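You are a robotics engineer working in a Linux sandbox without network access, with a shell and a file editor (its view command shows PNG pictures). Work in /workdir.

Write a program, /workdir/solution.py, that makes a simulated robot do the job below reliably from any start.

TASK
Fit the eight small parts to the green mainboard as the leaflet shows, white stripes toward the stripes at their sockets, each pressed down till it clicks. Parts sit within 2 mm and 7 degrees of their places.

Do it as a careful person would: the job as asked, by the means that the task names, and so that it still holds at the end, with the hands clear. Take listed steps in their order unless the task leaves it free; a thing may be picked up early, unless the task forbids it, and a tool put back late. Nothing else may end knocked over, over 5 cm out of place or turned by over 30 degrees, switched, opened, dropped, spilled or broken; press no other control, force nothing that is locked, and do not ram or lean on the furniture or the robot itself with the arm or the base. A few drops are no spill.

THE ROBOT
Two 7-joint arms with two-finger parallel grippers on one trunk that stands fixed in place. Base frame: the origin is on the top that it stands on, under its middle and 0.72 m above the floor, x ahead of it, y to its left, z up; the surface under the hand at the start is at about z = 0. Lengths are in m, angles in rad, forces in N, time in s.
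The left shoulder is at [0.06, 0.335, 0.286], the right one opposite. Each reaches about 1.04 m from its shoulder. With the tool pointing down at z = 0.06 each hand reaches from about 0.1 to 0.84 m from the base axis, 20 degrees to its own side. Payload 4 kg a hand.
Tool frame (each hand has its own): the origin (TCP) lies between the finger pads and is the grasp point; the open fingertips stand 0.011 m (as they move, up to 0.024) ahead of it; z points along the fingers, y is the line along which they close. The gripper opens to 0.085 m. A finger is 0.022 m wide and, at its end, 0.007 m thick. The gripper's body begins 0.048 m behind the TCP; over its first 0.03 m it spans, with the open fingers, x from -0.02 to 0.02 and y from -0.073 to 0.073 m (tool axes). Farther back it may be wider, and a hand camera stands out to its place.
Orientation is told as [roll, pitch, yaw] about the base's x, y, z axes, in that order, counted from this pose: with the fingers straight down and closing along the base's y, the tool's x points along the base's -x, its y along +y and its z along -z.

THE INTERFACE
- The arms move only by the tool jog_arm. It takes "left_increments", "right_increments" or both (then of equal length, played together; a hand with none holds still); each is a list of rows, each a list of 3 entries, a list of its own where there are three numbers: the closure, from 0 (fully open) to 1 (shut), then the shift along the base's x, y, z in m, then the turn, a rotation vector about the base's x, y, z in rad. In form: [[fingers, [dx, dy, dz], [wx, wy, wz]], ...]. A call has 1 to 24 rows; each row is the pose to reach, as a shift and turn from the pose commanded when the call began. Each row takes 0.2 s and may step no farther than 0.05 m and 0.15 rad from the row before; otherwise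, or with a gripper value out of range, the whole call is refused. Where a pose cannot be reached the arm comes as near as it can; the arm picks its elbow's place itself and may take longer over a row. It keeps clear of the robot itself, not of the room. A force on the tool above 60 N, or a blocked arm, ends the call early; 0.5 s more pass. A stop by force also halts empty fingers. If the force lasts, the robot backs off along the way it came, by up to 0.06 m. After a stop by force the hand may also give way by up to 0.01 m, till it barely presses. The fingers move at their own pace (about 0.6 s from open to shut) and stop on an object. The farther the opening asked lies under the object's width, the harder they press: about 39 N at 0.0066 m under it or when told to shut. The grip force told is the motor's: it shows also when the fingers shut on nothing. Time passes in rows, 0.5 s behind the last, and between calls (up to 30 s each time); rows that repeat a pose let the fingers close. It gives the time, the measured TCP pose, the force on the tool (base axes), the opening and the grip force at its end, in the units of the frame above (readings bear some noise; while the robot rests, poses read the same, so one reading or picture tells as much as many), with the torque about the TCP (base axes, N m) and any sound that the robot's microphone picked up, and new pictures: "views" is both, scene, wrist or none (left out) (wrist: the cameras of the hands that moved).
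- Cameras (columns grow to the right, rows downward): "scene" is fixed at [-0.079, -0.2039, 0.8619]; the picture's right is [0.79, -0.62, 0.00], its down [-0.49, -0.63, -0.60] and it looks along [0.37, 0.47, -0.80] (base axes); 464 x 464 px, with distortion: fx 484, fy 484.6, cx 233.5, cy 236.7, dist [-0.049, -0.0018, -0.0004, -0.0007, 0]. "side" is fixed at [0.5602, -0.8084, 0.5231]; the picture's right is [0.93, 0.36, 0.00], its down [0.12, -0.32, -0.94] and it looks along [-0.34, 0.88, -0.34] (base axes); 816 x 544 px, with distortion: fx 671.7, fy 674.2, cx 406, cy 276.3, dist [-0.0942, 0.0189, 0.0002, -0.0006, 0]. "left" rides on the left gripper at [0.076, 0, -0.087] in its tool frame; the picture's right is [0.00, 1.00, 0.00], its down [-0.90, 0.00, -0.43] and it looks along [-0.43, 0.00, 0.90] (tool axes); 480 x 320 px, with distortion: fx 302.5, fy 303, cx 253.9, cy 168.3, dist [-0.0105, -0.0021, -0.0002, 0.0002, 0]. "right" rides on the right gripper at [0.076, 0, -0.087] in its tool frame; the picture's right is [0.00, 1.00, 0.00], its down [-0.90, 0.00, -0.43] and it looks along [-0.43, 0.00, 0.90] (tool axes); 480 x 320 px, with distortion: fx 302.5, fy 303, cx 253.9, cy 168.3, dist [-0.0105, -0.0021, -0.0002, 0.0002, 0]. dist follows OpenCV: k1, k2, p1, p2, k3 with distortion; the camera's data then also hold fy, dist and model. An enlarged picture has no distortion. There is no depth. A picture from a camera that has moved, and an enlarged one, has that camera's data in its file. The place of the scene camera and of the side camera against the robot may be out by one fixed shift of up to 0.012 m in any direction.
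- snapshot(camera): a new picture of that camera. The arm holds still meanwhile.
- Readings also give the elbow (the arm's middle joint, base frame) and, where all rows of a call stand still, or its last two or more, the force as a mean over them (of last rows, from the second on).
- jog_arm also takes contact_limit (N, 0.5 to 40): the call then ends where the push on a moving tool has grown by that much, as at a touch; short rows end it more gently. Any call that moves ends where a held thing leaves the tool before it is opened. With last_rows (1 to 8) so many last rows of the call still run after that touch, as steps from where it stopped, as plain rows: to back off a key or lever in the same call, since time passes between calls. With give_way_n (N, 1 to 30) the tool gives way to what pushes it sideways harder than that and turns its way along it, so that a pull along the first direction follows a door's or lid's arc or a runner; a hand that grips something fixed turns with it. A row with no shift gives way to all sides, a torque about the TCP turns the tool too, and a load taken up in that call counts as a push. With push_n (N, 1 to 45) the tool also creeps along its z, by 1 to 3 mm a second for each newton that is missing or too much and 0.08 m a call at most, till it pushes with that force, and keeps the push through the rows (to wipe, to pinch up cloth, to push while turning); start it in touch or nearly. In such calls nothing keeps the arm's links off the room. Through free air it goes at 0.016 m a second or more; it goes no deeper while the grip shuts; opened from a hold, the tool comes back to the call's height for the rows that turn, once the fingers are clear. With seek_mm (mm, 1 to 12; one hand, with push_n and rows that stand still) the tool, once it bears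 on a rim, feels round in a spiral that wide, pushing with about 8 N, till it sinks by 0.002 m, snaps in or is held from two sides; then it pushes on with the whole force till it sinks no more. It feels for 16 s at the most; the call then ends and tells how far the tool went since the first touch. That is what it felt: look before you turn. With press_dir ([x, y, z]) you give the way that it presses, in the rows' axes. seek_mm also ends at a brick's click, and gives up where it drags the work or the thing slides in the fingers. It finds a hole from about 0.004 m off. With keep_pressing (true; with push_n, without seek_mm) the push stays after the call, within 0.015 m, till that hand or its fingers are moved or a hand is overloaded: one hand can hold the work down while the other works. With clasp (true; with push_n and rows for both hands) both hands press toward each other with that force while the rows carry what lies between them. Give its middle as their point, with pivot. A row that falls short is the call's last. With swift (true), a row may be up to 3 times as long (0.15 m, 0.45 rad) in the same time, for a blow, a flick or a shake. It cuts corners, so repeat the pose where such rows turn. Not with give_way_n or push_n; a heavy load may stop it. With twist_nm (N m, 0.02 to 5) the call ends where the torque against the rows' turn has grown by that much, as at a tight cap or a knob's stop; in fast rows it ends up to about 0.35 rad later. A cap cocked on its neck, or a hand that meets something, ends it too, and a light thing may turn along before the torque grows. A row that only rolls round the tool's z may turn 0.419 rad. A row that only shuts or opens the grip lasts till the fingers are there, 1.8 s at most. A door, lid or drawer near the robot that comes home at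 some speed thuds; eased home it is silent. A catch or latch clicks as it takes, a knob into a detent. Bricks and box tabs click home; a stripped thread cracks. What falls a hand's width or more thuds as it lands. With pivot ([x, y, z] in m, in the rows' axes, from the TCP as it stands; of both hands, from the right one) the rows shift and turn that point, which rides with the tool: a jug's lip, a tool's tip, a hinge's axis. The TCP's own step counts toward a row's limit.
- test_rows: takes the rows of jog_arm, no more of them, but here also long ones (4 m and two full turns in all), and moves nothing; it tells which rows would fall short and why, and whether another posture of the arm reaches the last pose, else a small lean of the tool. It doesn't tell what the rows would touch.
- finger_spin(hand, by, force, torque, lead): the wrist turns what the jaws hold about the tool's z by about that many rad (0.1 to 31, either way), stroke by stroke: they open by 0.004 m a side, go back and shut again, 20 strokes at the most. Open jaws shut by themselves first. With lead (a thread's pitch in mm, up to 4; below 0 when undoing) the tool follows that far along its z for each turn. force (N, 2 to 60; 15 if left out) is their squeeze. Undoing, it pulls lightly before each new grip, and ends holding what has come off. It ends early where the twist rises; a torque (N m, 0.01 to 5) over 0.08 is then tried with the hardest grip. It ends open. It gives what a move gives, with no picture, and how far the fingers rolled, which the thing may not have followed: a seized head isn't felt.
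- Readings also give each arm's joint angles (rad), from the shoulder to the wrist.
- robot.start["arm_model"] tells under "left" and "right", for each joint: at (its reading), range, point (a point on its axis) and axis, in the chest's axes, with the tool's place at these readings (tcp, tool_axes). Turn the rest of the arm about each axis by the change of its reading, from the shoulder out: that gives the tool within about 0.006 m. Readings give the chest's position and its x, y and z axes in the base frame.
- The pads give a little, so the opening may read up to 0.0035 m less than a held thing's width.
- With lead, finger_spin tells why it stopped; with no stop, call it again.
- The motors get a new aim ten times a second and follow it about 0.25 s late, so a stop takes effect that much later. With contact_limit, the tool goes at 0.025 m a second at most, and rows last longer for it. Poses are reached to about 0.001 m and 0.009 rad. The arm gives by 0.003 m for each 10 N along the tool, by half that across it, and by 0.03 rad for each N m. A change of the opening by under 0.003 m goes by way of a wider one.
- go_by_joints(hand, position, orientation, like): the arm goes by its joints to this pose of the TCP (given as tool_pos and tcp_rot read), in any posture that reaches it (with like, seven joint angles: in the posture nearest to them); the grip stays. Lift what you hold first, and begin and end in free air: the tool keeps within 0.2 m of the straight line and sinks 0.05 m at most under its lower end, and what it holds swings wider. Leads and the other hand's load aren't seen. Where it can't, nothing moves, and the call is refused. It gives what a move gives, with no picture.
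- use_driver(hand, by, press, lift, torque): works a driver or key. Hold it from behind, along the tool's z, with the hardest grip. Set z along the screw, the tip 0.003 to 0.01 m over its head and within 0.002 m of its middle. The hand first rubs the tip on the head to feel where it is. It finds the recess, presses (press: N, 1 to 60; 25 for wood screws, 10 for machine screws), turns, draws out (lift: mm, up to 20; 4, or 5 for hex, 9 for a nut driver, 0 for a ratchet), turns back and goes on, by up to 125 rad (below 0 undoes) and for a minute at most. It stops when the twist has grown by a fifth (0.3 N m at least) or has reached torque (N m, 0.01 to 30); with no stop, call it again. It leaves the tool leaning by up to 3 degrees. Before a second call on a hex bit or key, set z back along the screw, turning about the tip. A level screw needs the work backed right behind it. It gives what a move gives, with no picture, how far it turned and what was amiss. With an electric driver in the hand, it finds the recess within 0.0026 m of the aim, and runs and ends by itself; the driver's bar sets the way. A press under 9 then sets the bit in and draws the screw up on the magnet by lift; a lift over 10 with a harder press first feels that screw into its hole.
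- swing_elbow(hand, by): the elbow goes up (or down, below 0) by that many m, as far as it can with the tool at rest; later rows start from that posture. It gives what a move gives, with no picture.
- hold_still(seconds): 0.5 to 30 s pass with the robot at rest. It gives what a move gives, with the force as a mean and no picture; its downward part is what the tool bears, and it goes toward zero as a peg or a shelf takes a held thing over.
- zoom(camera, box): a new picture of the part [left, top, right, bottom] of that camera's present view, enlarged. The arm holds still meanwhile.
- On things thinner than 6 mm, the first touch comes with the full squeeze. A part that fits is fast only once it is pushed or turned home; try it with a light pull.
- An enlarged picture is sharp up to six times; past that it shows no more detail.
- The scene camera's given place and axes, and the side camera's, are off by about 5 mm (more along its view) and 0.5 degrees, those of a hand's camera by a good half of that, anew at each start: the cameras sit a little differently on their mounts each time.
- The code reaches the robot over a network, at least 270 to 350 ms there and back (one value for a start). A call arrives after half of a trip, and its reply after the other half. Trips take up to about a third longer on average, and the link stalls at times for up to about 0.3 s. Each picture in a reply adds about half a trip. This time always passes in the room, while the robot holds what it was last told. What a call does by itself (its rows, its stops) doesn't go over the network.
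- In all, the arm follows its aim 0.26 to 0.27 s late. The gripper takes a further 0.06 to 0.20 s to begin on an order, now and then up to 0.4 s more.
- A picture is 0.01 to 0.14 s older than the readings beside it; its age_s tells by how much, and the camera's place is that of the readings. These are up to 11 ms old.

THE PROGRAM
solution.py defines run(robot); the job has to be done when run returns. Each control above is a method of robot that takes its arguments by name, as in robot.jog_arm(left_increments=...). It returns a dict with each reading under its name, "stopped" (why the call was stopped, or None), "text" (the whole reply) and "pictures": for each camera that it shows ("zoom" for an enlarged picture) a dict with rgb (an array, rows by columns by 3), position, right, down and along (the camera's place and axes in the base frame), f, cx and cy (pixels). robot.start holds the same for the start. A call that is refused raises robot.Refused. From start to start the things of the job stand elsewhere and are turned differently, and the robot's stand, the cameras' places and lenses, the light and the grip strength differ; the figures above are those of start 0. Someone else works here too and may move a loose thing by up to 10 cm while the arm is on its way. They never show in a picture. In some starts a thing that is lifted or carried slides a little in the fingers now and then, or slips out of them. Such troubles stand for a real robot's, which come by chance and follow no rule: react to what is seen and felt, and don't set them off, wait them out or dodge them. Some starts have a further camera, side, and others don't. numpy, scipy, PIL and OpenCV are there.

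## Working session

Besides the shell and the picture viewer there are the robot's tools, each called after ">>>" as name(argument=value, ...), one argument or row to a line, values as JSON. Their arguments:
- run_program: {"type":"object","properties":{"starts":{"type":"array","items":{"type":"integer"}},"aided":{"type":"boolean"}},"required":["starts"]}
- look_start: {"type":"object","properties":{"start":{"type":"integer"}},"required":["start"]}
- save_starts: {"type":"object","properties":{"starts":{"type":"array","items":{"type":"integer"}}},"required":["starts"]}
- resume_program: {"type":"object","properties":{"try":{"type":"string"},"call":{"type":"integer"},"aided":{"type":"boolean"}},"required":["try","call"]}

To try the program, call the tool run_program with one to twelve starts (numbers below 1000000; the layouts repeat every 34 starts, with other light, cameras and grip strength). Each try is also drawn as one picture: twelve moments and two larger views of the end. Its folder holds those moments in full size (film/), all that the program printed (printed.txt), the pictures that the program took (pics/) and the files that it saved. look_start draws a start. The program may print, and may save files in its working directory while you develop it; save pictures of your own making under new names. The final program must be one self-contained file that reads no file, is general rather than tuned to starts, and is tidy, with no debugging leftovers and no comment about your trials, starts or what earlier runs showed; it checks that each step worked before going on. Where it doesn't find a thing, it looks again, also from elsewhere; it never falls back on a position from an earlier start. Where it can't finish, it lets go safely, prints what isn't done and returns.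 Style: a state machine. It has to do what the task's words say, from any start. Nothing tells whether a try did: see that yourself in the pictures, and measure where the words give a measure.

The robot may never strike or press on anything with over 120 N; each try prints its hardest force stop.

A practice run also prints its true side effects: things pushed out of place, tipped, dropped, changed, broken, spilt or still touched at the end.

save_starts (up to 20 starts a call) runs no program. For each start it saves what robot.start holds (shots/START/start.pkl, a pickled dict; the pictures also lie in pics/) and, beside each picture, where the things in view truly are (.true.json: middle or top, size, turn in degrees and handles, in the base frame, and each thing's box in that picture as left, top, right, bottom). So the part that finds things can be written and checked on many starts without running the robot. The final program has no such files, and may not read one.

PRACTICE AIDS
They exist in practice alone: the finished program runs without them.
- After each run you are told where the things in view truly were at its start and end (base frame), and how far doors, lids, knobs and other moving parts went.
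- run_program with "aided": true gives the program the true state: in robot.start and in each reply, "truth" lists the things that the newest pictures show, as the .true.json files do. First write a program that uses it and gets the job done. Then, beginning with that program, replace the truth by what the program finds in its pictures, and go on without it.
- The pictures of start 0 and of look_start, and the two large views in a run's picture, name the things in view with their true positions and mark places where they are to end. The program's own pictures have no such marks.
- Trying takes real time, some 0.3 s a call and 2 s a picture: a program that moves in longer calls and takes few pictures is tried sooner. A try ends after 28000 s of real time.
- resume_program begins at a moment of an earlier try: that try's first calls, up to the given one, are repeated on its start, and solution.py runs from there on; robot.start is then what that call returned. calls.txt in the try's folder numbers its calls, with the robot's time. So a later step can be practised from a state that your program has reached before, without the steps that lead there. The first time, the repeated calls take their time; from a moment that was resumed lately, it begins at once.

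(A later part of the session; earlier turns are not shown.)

```bash
cd /workdir; cat src/d_view.py src/e_search.py
```

```text
# ---------------------------------------------------------------- pictures and edge fitting

TONE_AXES = np.array([[1, -1, 0], [0.5, 0.5, -1], [1 / 3, 1 / 3, 1 / 3]], np.float32)


def tone(rgb):
    """Red-green, yellow-blue and brightness on a log scale, where light and cast only add."""
    return np.log(np.asarray(rgb, np.float32) + 6) @ TONE_AXES.T


TONES = tone(list(COLOURS.values()))


def sample(image, pixels):
    """Bilinear values of an image at pixels (rows, columns, 2)."""
    return cv2.remap(image, pixels.astype(np.float32), None, cv2.INTER_LINEAR,
                     borderMode=cv2.BORDER_REPLICATE)


class View:
    """A picture with its camera; `cover` lists the bodies of the hand that hide part of it."""

    def __init__(self, picture, frame=None, cover=()):
        self.rgb = cv2.GaussianBlur(np.asarray(picture["rgb"], np.float32), (0, 0), 0.6)
        self.focal = np.array([picture["f"], picture.get("fy", picture["f"])])
        self.middle = np.array([picture["cx"], picture["cy"]])
        self.distortion = np.array(picture.get("dist", np.zeros(5)), float)
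        self.size = np.array(self.rgb.shape[1::-1])
        self.frame = told_camera(picture) if frame is None else frame
        self.cover = list(cover)

    @property
    def eye(self):
        return self.frame[:3, 3]

    def project(self, points):
        local = (points - self.eye) @ self.frame[:3, :3]
        flat = np.clip(local[..., :2] / np.maximum(local[..., 2:], 1e-3), -1.5, 1.5)
        x, y = flat[..., 0], flat[..., 1]
        k1, k2, p1, p2, k3 = self.distortion
        square = x * x + y * y
        scale = 1 + square * (k1 + square * (k2 + square * k3))
        bent = np.stack([x * scale + 2 * p1 * x * y + p2 * (square + 2 * x * x),
                         y * scale + 2 * p2 * x * y + p1 * (square + 2 * y * y)], -1)
        return bent * self.focal + self.middle - 0.5

    def rays(self, pixels):
        flat = (np.reshape(pixels, (-1, 1, 2)) + 0.5 - self.middle) / self.focal
        flat = cv2.undistortPoints(flat.astype(float), np.eye(3), self.distortion)[:, 0]
        return unit(np.column_stack([flat, np.ones(len(flat))])) @ self.frame[:3, :3].T

    def on_plane(self, pixels, height):
        rays = self.rays(pixels)
        return self.eye + rays * (height - self.eye[2]) / np.minimum(rays[:, 2:], -1e-3)

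    def holds(self, pixels, margin=2):
        return np.all((pixels >= margin) & (pixels <= self.size - 1 - margin), axis=-1)

    def pixel_size(self, point):
        return max((point - self.eye) @ self.frame[:3, 2], 0.02) / self.focal[0]


def told_camera(picture):
    axes = np.array([picture["right"], picture["down"], picture["along"]], float).T
    return pose(picture["position"], Rotation.from_matrix(axes).as_matrix())


class Outline:
    """The edge points of a shape that one view shows, with the contrast expected across each."""

    def __init__(self, view, shape, frame, others=()):
        self.view = view
        points = apply(frame, shape.points)
        index = np.flatnonzero(view.holds(view.project(points), 4))
        bodies = [(shape, frame)] + list(others) + view.cover
        distance = np.linalg.norm(points[index] - view.eye, axis=1)
        sight = (points[index] - view.eye) / distance[:, None]
        index = index[cast_scene(bodies, view.eye, sight)[0] > distance - 0.4 * MM]
        points, sight = points[index], unit(points[index] - view.eye)
        across = np.cross(shape.tangent[index] @ frame[:3, :3].T, sight)
        lengthwise = np.linalg.norm(across, axis=1)
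        across = unit(across)
        gap = max(0.2 * MM, 0.9 * view.pixel_size(apply(frame, shape.centre)))
        sides = [cast_scene(bodies, view.eye, unit(points + side * gap * across - view.eye))
                 for side in (1, -1)]
        (range_a, material_a, face_a, body_a), (range_b, material_b, face_b, body_b) = sides
        leap = np.abs(np.minimum(range_a, 9) - np.minimum(range_b, 9)) > 6 * gap + 1.5 * MM
        keep = (material_a != material_b) | (face_a != face_b) | leap
        keep &= ((body_a == 0) | (body_b == 0)) & (lengthwise > 0.3)
        keep &= (material_a != MATERIAL["hand"]) & (material_b != MATERIAL["hand"])
        contrast = (TONES[material_a] - TONES[material_b]) * (1, 1, 0.7)
        strength = np.linalg.norm(contrast, axis=1)
        shiny = (material_a == MATERIAL["metal"]) | (material_b == MATERIAL["metal"])
        certain = (strength > 0.3) & ~shiny
        outward, fillet = shape.outward[index], shape.fillet[shape.owner[index]]
        local_across = across @ frame[:3, :3]
        facing = outward * (sight @ frame[:3, :3])
        rim = (facing.max(1) > 0) & (facing.min(1) < 0)
        side = np.sign(np.sum(outward * local_across, axis=1))[:, None]
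        bulge = np.where(rim[:, None], side * local_across, unit(outward))
        self.index = index[keep]
        self.offset = (fillet[:, None] * (bulge - outward))[keep]
        self.points = shape.points[self.index] + self.offset
        self.across = local_across[keep]
        self.contrast = (unit(contrast) * certain[:, None])[keep]
        self.weight = (lengthwise * np.where(certain, 1.0, np.where(rim, 0.4, 0.15)))[keep]

    def measure(self, frame, reach):
        """Finds each edge within reach: the plane through the eye that holds it, and a weight."""
        view = self.view
        points, across = apply(frame, self.points), self.across @ frame[:3, :3].T
        if not len(points):
            return points, np.zeros(0)
        sight = unit(points - view.eye)
        pixel = view.pixel_size(points.mean(0))
        step = max(0.5 * pixel, reach / 14)
        count = max(int(reach / step), 3) + 3
        offsets = np.arange(-count, count + 1) * step
        centre = view.project(points)
        normal = (view.project(points + MM * across) - centre) / MM
        along = (view.project(points + MM * np.cross(sight, across)) - centre) / MM
        line = centre[:, None] + offsets[:, None] * normal[:, None]
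        profile = sum(sample(view.rgb, line + slide * MM * along[:, None]) for slide in (-0.35, 0, 0.35)) / 3
        ahead, behind = profile[:, 4:], profile[:, :-4]
        slope = np.linalg.norm(profile[:, 3:-1] - profile[:, 1:-3] + 0.5 * (ahead - behind), axis=2)
        change = (tone(ahead) - tone(behind)) * (1, 1, 0.7)
        agreement = np.einsum("nkc,nc->nk", unit(change), self.contrast)
        agreement = np.where(self.contrast.any(1)[:, None], np.clip(0.3 + 1.5 * agreement, 0, 1), 1)
        relative = slope / (np.linalg.norm(ahead + behind, axis=2) / 2 + 40)
        quality = relative ** 2 / (relative ** 2 + 0.13 ** 2) * agreement
        peak = (slope[:, 1:-1] >= slope[:, 2:]) & (slope[:, 1:-1] > slope[:, :-2])
        nearness = np.exp(-0.5 * (offsets[3:-3] / max(0.6 * reach, 1.5 * pixel)) ** 2)
        merit = quality[:, 1:-1] * peak * nearness
        rows, best = np.arange(len(points)), merit.argmax(1) + 1
        before, top, after = (slope[rows, best + k] for k in (-1, 0, 1))
        found = offsets[best + 2] + step * np.clip(0.5 * (after - before) / (2 * top - before - after + 1e-6), -1, 1)
        weight = self.weight * quality[rows, best] * peak[rows, best - 1]
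        seen = unit(points + found[:, None] * across - view.eye)
        return unit(across - np.sum(across * seen, axis=1)[:, None] * seen), weight


def fit_edges(views, shape, frame, slack, reaches, others=(), prior=None):
    """Refines a pose on the edges seen; returns it with the share of edges that agree.

    The columns of `slack` (6 x n) are the shifts and turns about the shape's centre that the
    pose may take, each as long as its standard deviation from the prior (default: the guess).
    """
    prior = frame if prior is None else prior
    pivot = apply(prior, shape.centre)
    start = np.concatenate([apply(frame, shape.centre) - pivot, turn_vector(frame @ inverse(prior))])
    state = np.linalg.lstsq(slack, start, rcond=None)[0]
    agreeing = total = 0.0
    for reach in reaches:
        outlines = [Outline(view, shape, frame, others) for view in views]
        for _ in range(2):
            measured = [outline.measure(frame, reach) for outline in outlines]
            for _ in range(3):
                centre = apply(frame, shape.centre)
                matrix, vector = np.eye(len(state)), -state
                agreeing = total = 0.0
                for outline, (normal, weight) in zip(outlines, measured):
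                    points = apply(frame, outline.points)
                    error = np.sum(normal * (points - outline.view.eye), axis=1)
                    pixel = outline.view.pixel_size(centre)
                    scale = max(0.3 * reach, 0.12 * MM, 0.4 * pixel)
                    trust = weight / (1 + (error / scale) ** 2) ** 2 / (2.5 * scale) ** 2
                    rows = np.hstack([normal, np.cross(points - centre, normal)]) @ slack
                    matrix += rows.T @ (rows * trust[:, None])
                    vector -= rows.T @ (error * trust)
                    agreeing += np.sum(weight * np.exp(-0.5 * (error / max(0.25 * MM, 0.7 * pixel)) ** 2))
                    total += outline.weight.sum()
                state = state + np.linalg.solve(matrix, vector)
                frame = nudged(prior, slack @ state, pivot)
    return frame, agreeing / (total + 5)


def slack_of(shifts, turns, axes=np.eye(3)):
    """Slack with these standard deviations (m, rad) along and about the columns of `axes`."""
    slack = np.zeros((6, 6))
    slack[:3, :3], slack[3:, 3:] = axes * shifts, axes * turns
    return slack


# ---------------------------------------------------------------- coarse search


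def edge_field(view, blur):
    """Gradients of the three tones, levelled so that faint and strong edges count alike."""
    tones = tone(cv2.GaussianBlur(view.rgb, (0, 0), blur)) * np.float32([1, 1, 0.7])
    field = np.concatenate([cv2.Sobel(tones, -1, 1, 0), cv2.Sobel(tones, -1, 0, 1)], -1) * blur / 8
    return field / np.sqrt(np.sum(field ** 2, axis=-1, keepdims=True) + 0.05 ** 2)


def search(view, shape, guesses, span, grain, others=()):
    """Slides each guessed pose over its plane; returns (score, pose) pairs, the best first."""
    pixel = view.pixel_size(apply(guesses[0], shape.centre))
    field = edge_field(view, max(grain / pixel, 1.0))
    steps = np.arange(-span, span + 1e-9, max(0.8 * grain, pixel)) / pixel
    slides = np.stack(np.meshgrid(steps, steps), -1).reshape(-1, 2)
    results = []
    for guess in guesses:
        outline = Outline(view, shape, guess, others)
        points = apply(guess, outline.points)
        pixels = view.project(points)
        normal = unit(view.project(points + MM * outline.across @ guess[:3, :3].T) - pixels)
        pattern = np.hstack([outline.contrast * normal[:, :1], outline.contrast * normal[:, 1:]])
        weight = outline.weight * outline.contrast.any(1)
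        spots = np.clip(np.rint(pixels[:, None] + slides).astype(int), 0, view.size - 1)
        scores = np.einsum("nkc,nc->k", field[spots[..., 1], spots[..., 0]], pattern * weight[:, None])
        centre = apply(guess, shape.centre)
        before, after = view.on_plane(view.project(centre) + [(0, 0), slides[scores.argmax()]], centre[2])
        results.append((scores.max() / (weight.sum() + 8), shifted(guess, after - before)))
    return sorted(results, key=lambda result: -result[0])
```

```bash
cd /workdir; cat src/g_arm.py
```

```text
# ---------------------------------------------------------------- arm model

SHOULDER = {"left": np.array([0.06, 0.33, 0.286]), "right": np.array([0.06, -0.33, 0.286])}
SENSE = {"left": np.array([-1, 1, 1, 1, 1, 1, 1]), "right": np.array([1, 1, -1, 1, -1, 1, -1])}
UPPER_ARM, FOREARM, HAND_LENGTH = 0.4208, 0.3144, 0.3095
JOINT_HIGH = np.array([3.054, 2.199, 3.054, 2.531, 3.054, 2.042, 3.054])
JOINT_LOW = np.array([-3.054, -2.199, -3.054, 0.25, -3.054, -2.042, -3.054])
SWIVELS = np.repeat([0.0, -0.3, 0.3, -0.6, 0.6, -0.95, 0.95], 2)
BRANCHES = np.resize([1, -1], len(SWIVELS))
HALF_TURN = np.diag([-1.0, -1.0, 1.0])
TOOL_DOWN = np.diag([-1.0, 1.0, -1.0])
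NOMINAL_MOUNT = pose((0.076, 0, -0.087), turn(-0.4451 * Y) @ turn(math.pi / 2 * Z))
FULL_OPENING = 0.085


def about(axis, angles):
    """Rotation matrices about the x (0), y (1) or z (2) axis for an array of angles."""
    out = np.zeros(np.shape(angles) + (3, 3))
    first, second = (axis + 1) % 3, (axis + 2) % 3
    out[..., axis, axis] = 1
    out[..., first, first] = out[..., second, second] = np.cos(angles)
    out[..., second, first] = np.sin(angles)
    out[..., first, second] = -out[..., second, first]
    return out


def poses(positions, rotations):
    out = np.zeros(np.broadcast_shapes(positions.shape[:-1], rotations.shape[:-2]) + (4, 4))
    out[..., :3, :3], out[..., :3, 3], out[..., 3, 3] = rotations, positions, 1
    return out


def forward(hand, joints):
    """Elbow, wrist and tool pose for joint angles (..., 7)."""
    q = np.moveaxis(joints * SENSE[hand], -1, 0)
    upper = about(2, q[0]) @ about(1, q[1])
    lower = upper @ about(2, q[2]) @ about(1, q[3])
    tool = lower @ about(2, q[4]) @ about(1, q[5]) @ about(2, q[6]) @ HALF_TURN
    elbow = SHOULDER[hand] + UPPER_ARM * upper[..., 2]
    wrist = elbow + FOREARM * lower[..., 2]
    return elbow, wrist, poses(wrist + HAND_LENGTH * tool[..., 2], tool)


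def postures(hand, tools):
    """Joint angles (..., posture, 7) for tool poses, over all elbow swivels and wrist branches."""
    rotation = tools[..., None, :3, :3]
    span = tools[..., None, :3, 3] - HAND_LENGTH * rotation[..., 2] - SHOULDER[hand]
    length = np.linalg.norm(span, axis=-1, keepdims=True)
    along = span / length
    up = unit(Z - along[..., 2:] * along)
    foot = (length ** 2 + UPPER_ARM ** 2 - FOREARM ** 2) / (2 * length)
    outward = np.cos(SWIVELS)[:, None] * up + np.sin(SWIVELS)[:, None] * np.cross(along, up)
    upper = unit(foot * along + np.sqrt(np.maximum(UPPER_ARM ** 2 - foot ** 2, 0)) * outward)
    lower = unit(span - UPPER_ARM * upper)
    ahead = np.where(np.sum(upper[..., :2] * along[..., :2], axis=-1) < 0, -1, 1)
    q1, q2 = np.arctan2(ahead * upper[..., 1], ahead * upper[..., 0]), ahead * np.arccos(upper[..., 2])
    frame = about(2, q1) @ about(1, q2)
    bent = np.einsum("...ij,...i->...j", frame, lower)
    q3, q4 = np.arctan2(bent[..., 1], bent[..., 0]), np.arccos(np.clip(bent[..., 2], -1, 1))
    rest = np.swapaxes(frame @ about(2, q3) @ about(1, q4), -1, -2) @ rotation @ HALF_TURN
    q5 = np.arctan2(BRANCHES * rest[..., 1, 2], BRANCHES * rest[..., 0, 2])
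    q6 = BRANCHES * np.arccos(np.clip(rest[..., 2, 2], -1, 1))
    q7 = np.arctan2(BRANCHES * rest[..., 2, 1], -BRANCHES * rest[..., 2, 0])
    q4 = np.where(length[..., 0] < UPPER_ARM - FOREARM + 0.01, math.pi, q4)
    return np.stack([q1, q2, q3, q4, q5, q6, q7], -1) * SENSE[hand]


def joint_room(joints):
    return np.minimum(JOINT_HIGH - joints, joints - JOINT_LOW).min(-1)


def tip_reach(opening):
    """How far the fingertips stand ahead of the TCP; they swing forward as they shut."""
    return math.sqrt(0.0575 ** 2 - (opening / 2 - 0.0057) ** 2) - 0.0331


@functools.lru_cache(maxsize=200)
def hand_balls(opening, spread=0.0):
    """Balls (x, y, z, radius) that cover the hand, with a margin that grows away from the tips.

    The fingers are covered from this opening to one that is wider by `spread`.
    """
    balls = [(0, 0, -78, 30), (0, 0, -115, 48), (81, 0, -98, 27), (52, 0, -112, 25), (-48, 0, -120, 34),
             (0, 0, -165, 54), (52, 24, -168, 36), (52, -24, -168, 36), (0, 0, -215, 54), (0, 0, -262, 56)]
    for width in {opening, opening + spread}:
        pad, tip = width / 2 / MM, tip_reach(width) / MM
        for side in (-1, 1):
            balls += [(x, side * (pad + 3.5), tip - 3.2, 3.2) for x in (-7.8, 0, 7.8)]
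            balls += [(x, side * (pad + 7), tip - back, 7) for x in (-4.5, 4.5) for back in (14, 26)]
            balls += [(0, side * (pad + 14), tip - 46, 21), (0, side * (44 + pad / 4), -68, 25)]
    return np.array(balls) * MM


def load_balls(kind, held):
    """Balls that cover a part held at this pose in the tool frame."""
    low, high = kind.shape.bounds
    radius = kind.shape.size.min() / 4 + MM
    spans = [np.linspace(a + radius - MM, b - radius + MM, 2 + (b - a > 5 * radius)) for a, b in zip(low, high)]
    centres = apply(held, list(itertools.product(*spans)))
    return np.column_stack([centres, np.full(len(centres), radius)])


def arm_balls(hand, elbow, wrist):
    """Centres (..., n, 3) and radii of balls along the upper arm and the forearm."""
    upper, lower = np.linspace(0.45, 1, 4)[:, None], np.linspace(0.2, 1, 5)[:, None]
    elbow, wrist = elbow[..., None, :], wrist[..., None, :]
    centres = np.concatenate([SHOULDER[hand] + upper * (elbow - SHOULDER[hand]), elbow + lower * (wrist - elbow)], -2)
    return centres, np.array([0.06, 0.06, 0.062, 0.072, 0.062, 0.058, 0.056, 0.056, 0.06])


def carried(tools, balls):
    """Centres (..., n, 3) of balls that ride with the tool."""
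    return balls[:, :3] @ np.swapaxes(tools[..., :3, :3], -1, -2) + tools[..., None, :3, 3]


# ---------------------------------------------------------------- clearance


def block(frame, low, high, rounding=0.0):
    """An obstacle: the box from low to high in a frame, grown by `rounding`."""
    low, high = np.array(low, float), np.array(high, float)
    return inverse(frame @ pose((low + high) / 2)), (high - low) / 2, rounding


def capsule(start, end, radius):
    line = np.subtract(end, start)
    rotation = Rotation.align_vectors([line], [Z])[0].as_matrix()
    return block(pose(start, rotation), (0, 0, 0), (0, 0, np.linalg.norm(line)), radius)


def gap(centres, radii, blocks):
    """Least distance from a set of balls (..., n, 3) to any of the blocks."""
    flat = centres.reshape(-1, 3)
    nearest = np.full(len(flat), 1.0)
    low, high = flat.min(0), flat.max(0)
    middle, reach = (low + high) / 2, np.linalg.norm(high - low) / 2 + 0.15
    for frame, half, rounding in blocks:
        if np.linalg.norm(np.maximum(np.abs(apply(frame, middle)) - half, 0)) < reach + rounding:
            beyond = np.abs(flat @ frame[:3, :3].T + frame[:3, 3]) - half
            outside = np.maximum(beyond, 0)
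            distance = np.sqrt(np.einsum("nc,nc->n", outside, outside)) + np.minimum(beyond.max(1), 0)
            nearest = np.minimum(nearest, distance - rounding)
    return (nearest.reshape(centres.shape[:-1]) - radii).min(-1)


def own_gap(hand, elbow, centres, radii):
    """Least distance from the hand's balls to its own upper arm."""
    line = (elbow - SHOULDER[hand])[..., None, :]
    offset = centres - SHOULDER[hand]
    share = np.clip(np.sum(offset * line, axis=-1, keepdims=True) / UPPER_ARM ** 2, 0, 1)
    return (np.linalg.norm(offset - share * line, axis=-1) - radii - 0.052).min(-1)


def robot_blocks():
    """The table top and the parts of the robot that never move."""
    blocks = [block(pose(), (-3, -3, -1), (3, 3, 0)), capsule((0, 0, 0), (0, 0, 0.045), 0.054),
              block(pose(), (-0.1, -0.03, 0.08), (0.068, 0.03, 0.116), 0.003),
              capsule((0, 0, 0.12), (-0.16, 0, 0.9), 0.03), capsule((-0.1, -0.05, 0.97), (-0.1, 0.05, 0.97), 0.1)]
    for shoulder in SHOULDER.values():
        blocks += [capsule(shoulder * (1, 1, 0), shoulder, 0.048), capsule(shoulder - 0.03 * Z, shoulder, 0.066)]
    return blocks


ROBOT_BLOCKS = robot_blocks()

# The hands stay near the board: behind it, to its left and to its right stand other things.
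BEYOND_WORK_SPACE = (((-2, 0.425, 0), (2, 1, 2)), ((-1.5, -2, 0), (-0.455, 0.02, 2)),
                     ((0.3, -0.08, 0), (0.45, 0.1, 0.04)), ((0.44, -0.15, 0), (1, 0.2, 0.14)),
                     ((0.31, 0.215, 0), (1, 0.43, 0.14)), ((0.31, 0.28, 0), (1, 0.43, 0.275)))


def arm_blocks(hand, joints):
    elbow, wrist, tool = forward(hand, joints)
    return [capsule(SHOULDER[hand], elbow, 0.07), capsule(elbow, wrist, 0.065),
            capsule(wrist, apply(tool, -0.15 * Z), 0.06), block(tool, (-0.06, -0.07, -0.19), (0.09, 0.07, 0.02), 0.01)]
```

```bash
cd /workdir; cat src/h_plan.py; cat dev/plan0.py dev/truth.py dev/common.py
```

```text
# ---------------------------------------------------------------- grips

PAD_HALF, PAD_CORNER = 11 * MM, 3.2 * MM
CELL = 0.7 * MM
MOST_TILT = math.radians(62)
SPARE = 10 * MM


@dataclasses.dataclass
class Grip:
    tool: np.ndarray    # the tool's pose in the part's frame
    width: float
    flaw: float
    family: tuple       # grips of one family differ only in where the pads lie


@functools.cache
def side_view(kind, axis):
    """Cells that the part covers when seen along an axis, and its extent along that axis in each."""
    shape, plane = kind.shape, [1 - axis, 2]
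    lines = [np.arange(low + CELL / 2, high, CELL) for low, high in shape.bounds[:, plane].T]
    cells = np.stack(np.meshgrid(*lines), -1).reshape(-1, 1, 2)
    inside = np.all((cells >= shape.low[:, plane]) & (cells <= shape.high[:, plane]), axis=2)
    covered = inside.any(1)
    points = np.zeros((covered.sum(), 3))
    points[:, plane] = cells[covered, 0]
    return (points, np.where(inside, shape.low[:, axis], np.inf).min(1)[covered],
            np.where(inside, shape.high[:, axis], -np.inf).max(1)[covered])


def grips_for(kind, frame):
    """The ways to pinch a part that lies at this pose, with the fingertips clear of the table."""
    up, grips = frame[2, :3], []
    for axis, degrees in itertools.product((0, 1), range(0, 360, 10)):
        closing = np.eye(3)[axis]
        ahead = turn(math.radians(degrees) * closing) @ -Z
        if abs(up[axis]) > 0.45 or -up @ ahead < math.cos(MOST_TILT):
            continue
        side = np.cross(closing, ahead)
        points, low, high = side_view(kind, axis)
        depth, across = points @ ahead, points @ side
        for offset in np.median(across) + np.array([0, -3, 3, -6, 6, -9, 9, -12, 12]) * MM:
            corner = frame[2, 3] + offset * up @ side - (PAD_HALF - PAD_CORNER) * abs(up @ side)
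            deepest = PAD_CORNER + (corner - PAD_CORNER - 0.9 * MM) / -(up @ ahead)
            for tip in np.unique(np.minimum(deepest, depth.min() + np.array([6, 8.5, 11, 14, 17, 21]) * MM)):
                outside = np.hypot(np.maximum(np.abs(across - offset) - PAD_HALF + PAD_CORNER, 0),
                                   np.maximum(depth - tip + PAD_CORNER, 0)) - PAD_CORNER
                near = outside < 1.2 * MM
                if not near.any():
                    continue
                first, last = low[near].min(), high[near].max()
                held = (outside < 0) & (low < first + 0.4 * MM) & (high > last - 0.4 * MM)
                area = held.sum() * (CELL / MM) ** 2
                if area < 10:
                    continue
                lever = abs(across[held].mean() - offset) + abs(points[held, 1 - axis].mean())
                flaw = -0.6 * math.log(min(area / 130, 1)) + 0.03 * lever / MM + 0.1 * axis
                origin = (tip - tip_reach(last - first)) * ahead + offset * side + (first + last) / 2 * closing
                grips += [Grip(pose(origin, np.column_stack([flip * side, flip * closing, ahead])),
                               round(last - first, 4), flaw, (axis, degrees, flip)) for flip in (1, -1)]
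    return grips


def stand_off(tool, rise):
    """Where the hand waits before and after it grips or releases at this tool pose."""
    return shifted(tool, (rise + 0.02) * Z - 0.05 * tool[:3, 2])


# ---------------------------------------------------------------- the bench and plans on it

RISE = 0.012
STAGING_COST = 2.0


@dataclasses.dataclass(eq=False)
class Part:
    kind: Kind
    frame: np.ndarray

    @property
    def centre(self):
        return apply(self.frame, self.kind.shape.centre)


@dataclasses.dataclass
class Transfer:
    cost: float
    hand: str
    grip: Grip
    goal: np.ndarray    # where the part is to go
    socket: int         # None if it is only to be set down


class Bench:
    """What is known to stand where, and the moves that keep clear of it."""

    def __init__(self):
        self.board = self.leaflet = self.holder = None
        self.loose, self.seated, self.parking = [], set(), {}
        self.random = np.random.default_rng(1)

    def seat(self, socket):
        kind, _, x, y, _, _, top = SOCKETS[socket]
        return self.board @ pose((x * MM, y * MM, top * MM - kind.plug))

    def seats(self, socket):
        seat = self.seat(socket)
        return [seat, seat @ pose(rotation=HALF_TURN)] if SOCKETS[socket][0].symmetric else [seat]

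    def bodies(self):
        """The board and the parts in it, as a camera sees them."""
        return [(BOARD, self.board)] + [(SOCKETS[socket][0].rough, self.seat(socket)) for socket in self.seated]

    def tall_blocks(self, hand, other_joints=None):
        """What the whole arm has to mind. The work space ends a fixed way from the board."""
        other = other_hand(hand)
        blocks = list(ROBOT_BLOCKS)
        other_joints = self.parking.get(other) if other_joints is None else other_joints
        if other_joints is not None:
            blocks += arm_blocks(other, other_joints)
        if self.board is not None:
            blocks += [block(self.board, *limits) for limits in BEYOND_WORK_SPACE]
        if self.leaflet is not None:
            blocks.append(block(self.leaflet, (-0.21, 0, -0.17), (0.21, 0.297, 0), 0.008))
        return blocks

    def low_blocks(self, without=None):
        """What only the hand comes near: the board, its fittings and the parts."""
        if self.board is None:
            return []
        play = np.array([2, 2, 0]) * MM
        blocks = [block(self.board, (-0.104, -0.066, 0), (0.104, 0.066, 0.011)),
                  block(self.board, (-0.087, -0.057, 0), (0.087, 0.057, PCB_TOP * MM + 0.0012)),
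                  block(self.board, (-0.043, 0.04, 0), (0.043, 0.049, 0.028))]
        for socket, (kind, _, x, y, width, depth, top) in enumerate(SOCKETS):
            half = np.array([width, depth, 0]) / 2 * MM + play / 2
            blocks.append(block(self.board @ pose((x * MM, y * MM, 0)), -half, half + top * MM * Z))
            if socket in self.seated:
                blocks.append(block(self.seat(socket), *(kind.shape.bounds + [-play, play])))
        for part in self.loose + [self.holder] * (self.holder is not None):
            if part is not without:
                blocks.append(block(part.frame, *part.kind.shape.bounds, 2 * MM))
        return blocks

    def arm_costs(self, hand, tools, balls, tall):
        """Cost and joints (move, posture) of straight moves given by their poses (move, pose)."""
        joints = postures(hand, tools)
        room = joint_room(joints).min(1)
        leap = np.abs(np.diff(joints, axis=1)).max(axis=(1, 3), initial=0)
        cost = np.full(room.shape, np.inf)
        move, posture = np.nonzero((room > 0.07) & (leap < 0.7))
        if len(move):
            chosen = joints[move, :, posture]
            elbow, wrist, tool = forward(hand, chosen)
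            space = np.minimum(gap(*arm_balls(hand, elbow, wrist), tall),
                               own_gap(hand, elbow, carried(tool, balls), balls[:, 3])).min(1)
            straight_wrist = np.abs(chosen[..., 5]).min(1)
            cost[move, posture] = np.where(space > 0.004, 0.4 * np.abs(SWIVELS[posture])
                                           + 4 * np.maximum(0.3 - room[move, posture], 0)
                                           + 4 * np.maximum(0.3 - straight_wrist, 0)
                                           + 20 * np.maximum(0.04 - space, 0), np.inf)
        return cost, joints[:, -1]

    def pad_costs(self, grips, frame, blocks):
        """How badly each grip suits a part at this pose, as far as the hand alone goes."""
        tools = frame @ np.array([grip.tool for grip in grips])
        widths = np.array([grip.width for grip in grips])
        tilt = np.arccos(np.clip(-tools[:, 2, 2], -1, 1))
        cost = np.full(len(grips), np.inf)
        for width in np.unique(widths[tilt < MOST_TILT]):
            rows, balls = np.flatnonzero((widths == width) & (tilt < MOST_TILT)), hand_balls(width, SPARE)
            centres = carried(tools[rows], balls)
            space = gap(centres, balls[:, 3], blocks)
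            over_table = (centres[..., 2] - balls[:, 3]).min(1)
            cost[rows] = np.where((space > 0.3 * MM) & (over_table > 0.5 * MM),
                                  0.2 * np.maximum(3 - space / MM, 0) + 0.6 * tilt[rows] ** 2, np.inf)
        return cost

    def visit_costs(self, hand, kind, grips, frame, low):
        """Cost and stand-off joints (grip, posture) of going to a part's pose and away again."""
        tools = frame @ np.array([grip.tool for grip in grips])
        away = np.array([stand_off(tool, 0)[:3, 3] - tool[:3, 3] for tool in tools])
        shifts = np.stack([0 * away] + [RISE * Z + share * away for share in (0, 0.2, 0.5, 1)], 1)
        line = poses(tools[:, None, :3, 3] + shifts, tools[:, None, :3, :3])
        tall, load = self.tall_blocks(hand), load_balls(kind, frame)
        balls = hand_balls(max(grip.width for grip in grips), SPARE)
        cost, joints = self.arm_costs(hand, line[:, [0, -1]], balls, tall)
        for row in np.flatnonzero(np.isfinite(cost).any(1)):
            balls = hand_balls(grips[row].width, SPARE)
            space = min(gap(carried(line[row], balls), balls[:, 3], tall + low).min(),
                        gap(load[:, :3] + shifts[row, 1:, None], load[:, 3], low).min() + 3 * MM)
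            cost[row] += 0 if space > 0.3 * MM else np.inf
        return cost, joints

    def transfer(self, part, goal, grips, hands, socket=None, pick_costs=None):
        """The best way to take a part from where it lies straight to a goal, or None."""
        low = self.low_blocks(without=part)
        if pick_costs is None:
            pick_costs = self.pad_costs(grips, part.frame, low + self.tall_blocks(None))
        rows = np.flatnonzero(np.isfinite(pick_costs))
        if not len(rows):
            return None
        grips = [grips[row] for row in rows]
        costs = pick_costs[rows] + self.pad_costs(grips, goal, low + self.tall_blocks(None)) * 1.3
        costs += [grip.flaw for grip in grips]
        families = {grips[row].family: row for row in np.argsort(-costs) if np.isfinite(costs[row])}
        if not families:
            return None
        grips, costs, best = [grips[row] for row in families.values()], costs[list(families.values())], None
        for hand, surcharge in hands.items():
            pick, pick_joints = self.visit_costs(hand, part.kind, grips, part.frame, low)
            if not np.isfinite(pick).any():
                continue
            put, put_joints = self.visit_costs(hand, part.kind, grips, goal, low)
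            swing = np.abs(pick_joints[:, :, None] - put_joints[:, None])[..., :6].max(-1)
            total = (pick[:, :, None] + put[:, None] + 0.15 * swing).min(axis=(1, 2)) + costs + surcharge
            if total.min() < (best.cost if best else np.inf):
                best = Transfer(total.min(), hand, grips[total.argmin()], goal, socket)
        return best

    def fitting(self, part, sockets, hands):
        """The best way to take a part straight into one of the sockets, or None."""
        grips = grips_for(part.kind, part.frame)
        if not grips:
            return None
        pick_costs = self.pad_costs(grips, part.frame, self.low_blocks(without=part) + self.tall_blocks(None))
        return cheapest(self.transfer(part, seat, grips, hands, socket, pick_costs)
                        for socket in sockets for seat in self.seats(socket))

    def free_places(self, part):
        """Roomy places on the table near the board, the handiest first."""
        grid = np.stack(np.meshgrid(np.arange(-0.25, 0.26, 0.025), np.arange(-0.15, 0.16, 0.025), [0.02]), -1)
        places = apply(self.board, grid.reshape(-1, 3))
        room = gap(places[:, None], 0, self.low_blocks(without=part))
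        tall_room = gap(places[:, None], 0, self.tall_blocks(None)[1:])
        span = np.min([np.abs(np.linalg.norm((places - shoulder)[:, :2], axis=1) - 0.45)
                       for shoulder in SHOULDER.values()], axis=0)
        merit = 2 * np.minimum(room, 0.06) + np.minimum(tall_room, 0.16) - 0.5 * span \
            - 0.1 * np.linalg.norm(places - part.centre, axis=1)
        chosen = []
        for row in np.argsort(-merit):
            if room[row] > part.kind.shape.radius + 0.015 and tall_room[row] > 0.06 \
                    and all(np.linalg.norm(places[row] - other) > 0.09 for other in chosen):
                chosen.append(places[row])
        return [place * (1, 1, 0) for place in chosen[:5]]

    def staging(self, part, sockets, hands):
        """The best way to set a part down so that it can be fitted from there, or None."""
        kind, grips = part.kind, grips_for(part.kind, part.frame)
        if not grips:
            return None
        pick_costs = self.pad_costs(grips, part.frame, self.low_blocks(without=part) + self.tall_blocks(None))
        uprightness = part.frame[2, 2]
        rests = [kind.rests[0]] + [rest for rest in kind.rests[1:] if rest[2, 2] > uprightness + 0.3
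                                   and abs(rest[2, 2]) < 0.5 and not kind.symmetric]
        if kind.symmetric:
            rests = [rest for rest in kind.rests if abs(rest[2, 1]) > 0.9]
        best, source = None, part.frame
        for place in self.free_places(part):
            for rest, yaw in itertools.product(rests, np.radians(np.arange(0, 360, 45))):
                goal = pose(place, self.board[:3, :3] @ turn(yaw * Z)) @ rest
                first = self.transfer(part, goal, grips, hands, None, pick_costs)
                if first is None or (best and first.cost + STAGING_COST >= best.cost):
                    continue
                part.frame = goal
                second = self.fitting(part, sockets[:1], hands)
                part.frame = source
                first.cost += STAGING_COST + (second.cost if second else 20)
                best = cheapest([best, first])
            if best and best.cost < 9:
                break
        return best

    def plan(self, parts, sockets, hands):
        """The next part to move, and its transfer: into a socket if that is easy enough."""
        options = [(self.fitting(part, sockets, hands), part) for part in parts]
        if min((move.cost for move, _ in options if move), default=np.inf) > 5:
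            options += [(self.staging(part, sockets, hands), part) for part in parts]
        return min(((move, part) for move, part in options if move), key=lambda pair: pair[0].cost,
                   default=(None, None))


def cheapest(transfers):
    return min(filter(None, transfers), key=lambda transfer: transfer.cost, default=None)


from truth import *
g=load('a','b','c','d','e','g','h'); globals().update({k:v for k,v in g.items() if k[0]!='_' and k not in('board',)})
NAME={'driver module':DRIVER,'processor module':PROCESSOR,'plug-in relay':RELAY,'flat fuse':FUSE,'motor connector':MOTOR,'power connector':POWER}
def true_frame(t):
    k=NAME[t['name']]; R=turn(Z*np.radians(t['yaw']))@turn(X*np.radians(t['tilt']))
    p=np.array(t['centre'])-R@k.shape.centre; p[2]=-(k.shape.corners@R[2]).min(); return pose(p,R)
def world(i):
    B=Bench(); b=board(i); B.board=pose(b,turn(-Z*np.pi/2)); B.holder=Part(HOLDER,B.board@pose((-.15,-.035,0)))
    B.leaflet=B.board@pose((0,0.29-0.0965,0))@LEAN
    if i==4: B.leaflet=pose((0.57,0.363,0),turn(Z*np.radians(-95)))@pose((0,-0.0965,0))@LEAN
    for t in things(i):
        if t['name'] in NAME: B.loose.append(Part(NAME[t['name']],true_frame(t)))
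        if t['name']=='mainboard leaflet': B.leaflet=pose(t['centre'][:2]+[0],turn(Z*np.radians(t['yaw'])))@pose((0,-0.0965,0))@LEAN
    return B
if __name__=='__main__':
  for i in map(int,sys.argv[1:]):
    B=world(i); t0=time.time(); out=f'{i} {B.board[:2,3]}:'
    if hasattr(B,'choose_parking'):
        for h in HANDS: B.parking[h]=B.choose_parking(h)
    for n in range(14):
        todo=[s for s in range(8) if s not in B.seated and any(p.kind is SOCKETS[s][0] for p in B.loose)]
        if not todo: break
        k=SOCKETS[todo[0]][0]; socks=[s for s in todo if SOCKETS[s][0] is k]
        m,p=B.plan([p for p in B.loose if p.kind is k],socks,{'left':0,'right':0})
        if m is None: out+=f' !!!{k.name}{[p.centre[:2] for p in B.loose if p.kind is k]}'; B.loose=[p for p in B.loose if p.kind is not k]; continue
        ti=lambda F:round(np.degrees(np.arccos(-(F@m.grip.tool)[2,2])))
        out+=f" {k.name[:3]}:{m.hand[0]}{'xy'[m.grip.family[0]]}{ti(p.frame)}/{ti(m.goal)}={m.cost:.1f}{'S' if m.socket is None else ''}"
        if m.socket is None: p.frame=m.goal
        else: B.loose.remove(p); B.seated.add(m.socket)
    print(out,f'{time.time()-t0:.0f}s',flush=True)
from common import *
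def things(i):
    th={}
    for f in glob.glob(f'/workdir/shots/{i}/pics/*.true.json'):
        for t in json.load(open(f))['things']: th[(t['name'],tuple(t['centre']))]=t
    return list(th.values())
def board(i):
    for t in things(i):
        if t['name']=='peg holder': return np.array(t['centre'][:2]+[0])+[-0.010,0.365,0]
        if t['name']=='fuse holder': return np.array(t['centre'][:2]+[0])+[0.035,-0.15,0]
if __name__=='__main__':
    import collections; A=collections.defaultdict(list)
    for i in range(34):
        b=board(i); P=[t for t in things(i) if any(w in t['name'] for w in('module','relay','flat fuse','connector'))]
        for t in things(i): A[t['name']].append(np.r_[np.array(t['centre'])-b,t['foot_top_z'][1],t['size'][:2]])
        C=np.array([t['centre'][:2] for t in P]); D=np.linalg.norm(C[:,None]-C,axis=2)+np.eye(len(C))
        print(i,b[:2],len(P),'mind',D.min().round(3),end=' | ')
    print()
    for k,v in A.items(): v=np.array(v); print(k,len(v),v.min(0)[:2],v.max(0))
import glob, pickle, sys, os, time, json
def load(*names):
    src=''.join(open(f).read() for f in sorted(glob.glob('/workdir/src/*.py')) if not names or os.path.basename(f)[0] in names)
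    open('/tmp/_lib.py','w').write(src)
    g={}; exec(compile(src,'/tmp/_lib.py','exec'),g); return g
import numpy as np, cv2
np.set_printoptions(precision=3,suppress=True,linewidth=170)
def overlay(g,view,shape,frame,others=(),sc=1,img=None,gain=None):
    if img is None:
        gain=gain or 130/np.median(view.rgb.max(-1))
        img=cv2.resize(np.clip(view.rgb*gain,0,255).astype('u1'),None,fx=sc,fy=sc,interpolation=cv2.INTER_CUBIC)
    o=g['Outline'](view,shape,frame,others)
    px=(view.project(g['apply'](frame,o.points))+0.5)*sc-0.5
    for p,c in zip(px,o.contrast.any(1)):
        cv2.circle(img,(int(round(p[0]*16)),int(round(p[1]*16))),10,(0,255,255) if c else (255,0,255),-1,cv2.LINE_AA,4)
    return img
def sheet(ims,cols,path='/workdir/view/a.png'):
    h=max(i.shape[0] for i in ims); w=max(i.shape[1] for i in ims); rows=(len(ims)+cols-1)//cols
    M=np.zeros((rows*h,cols*w,3),np.uint8)
    for k,i in enumerate(ims): M[k//cols*h:k//cols*h+i.shape[0],k%cols*w:k%cols*w+i.shape[1]]=i
    cv2.imwrite(path,M[...,::-1])
```

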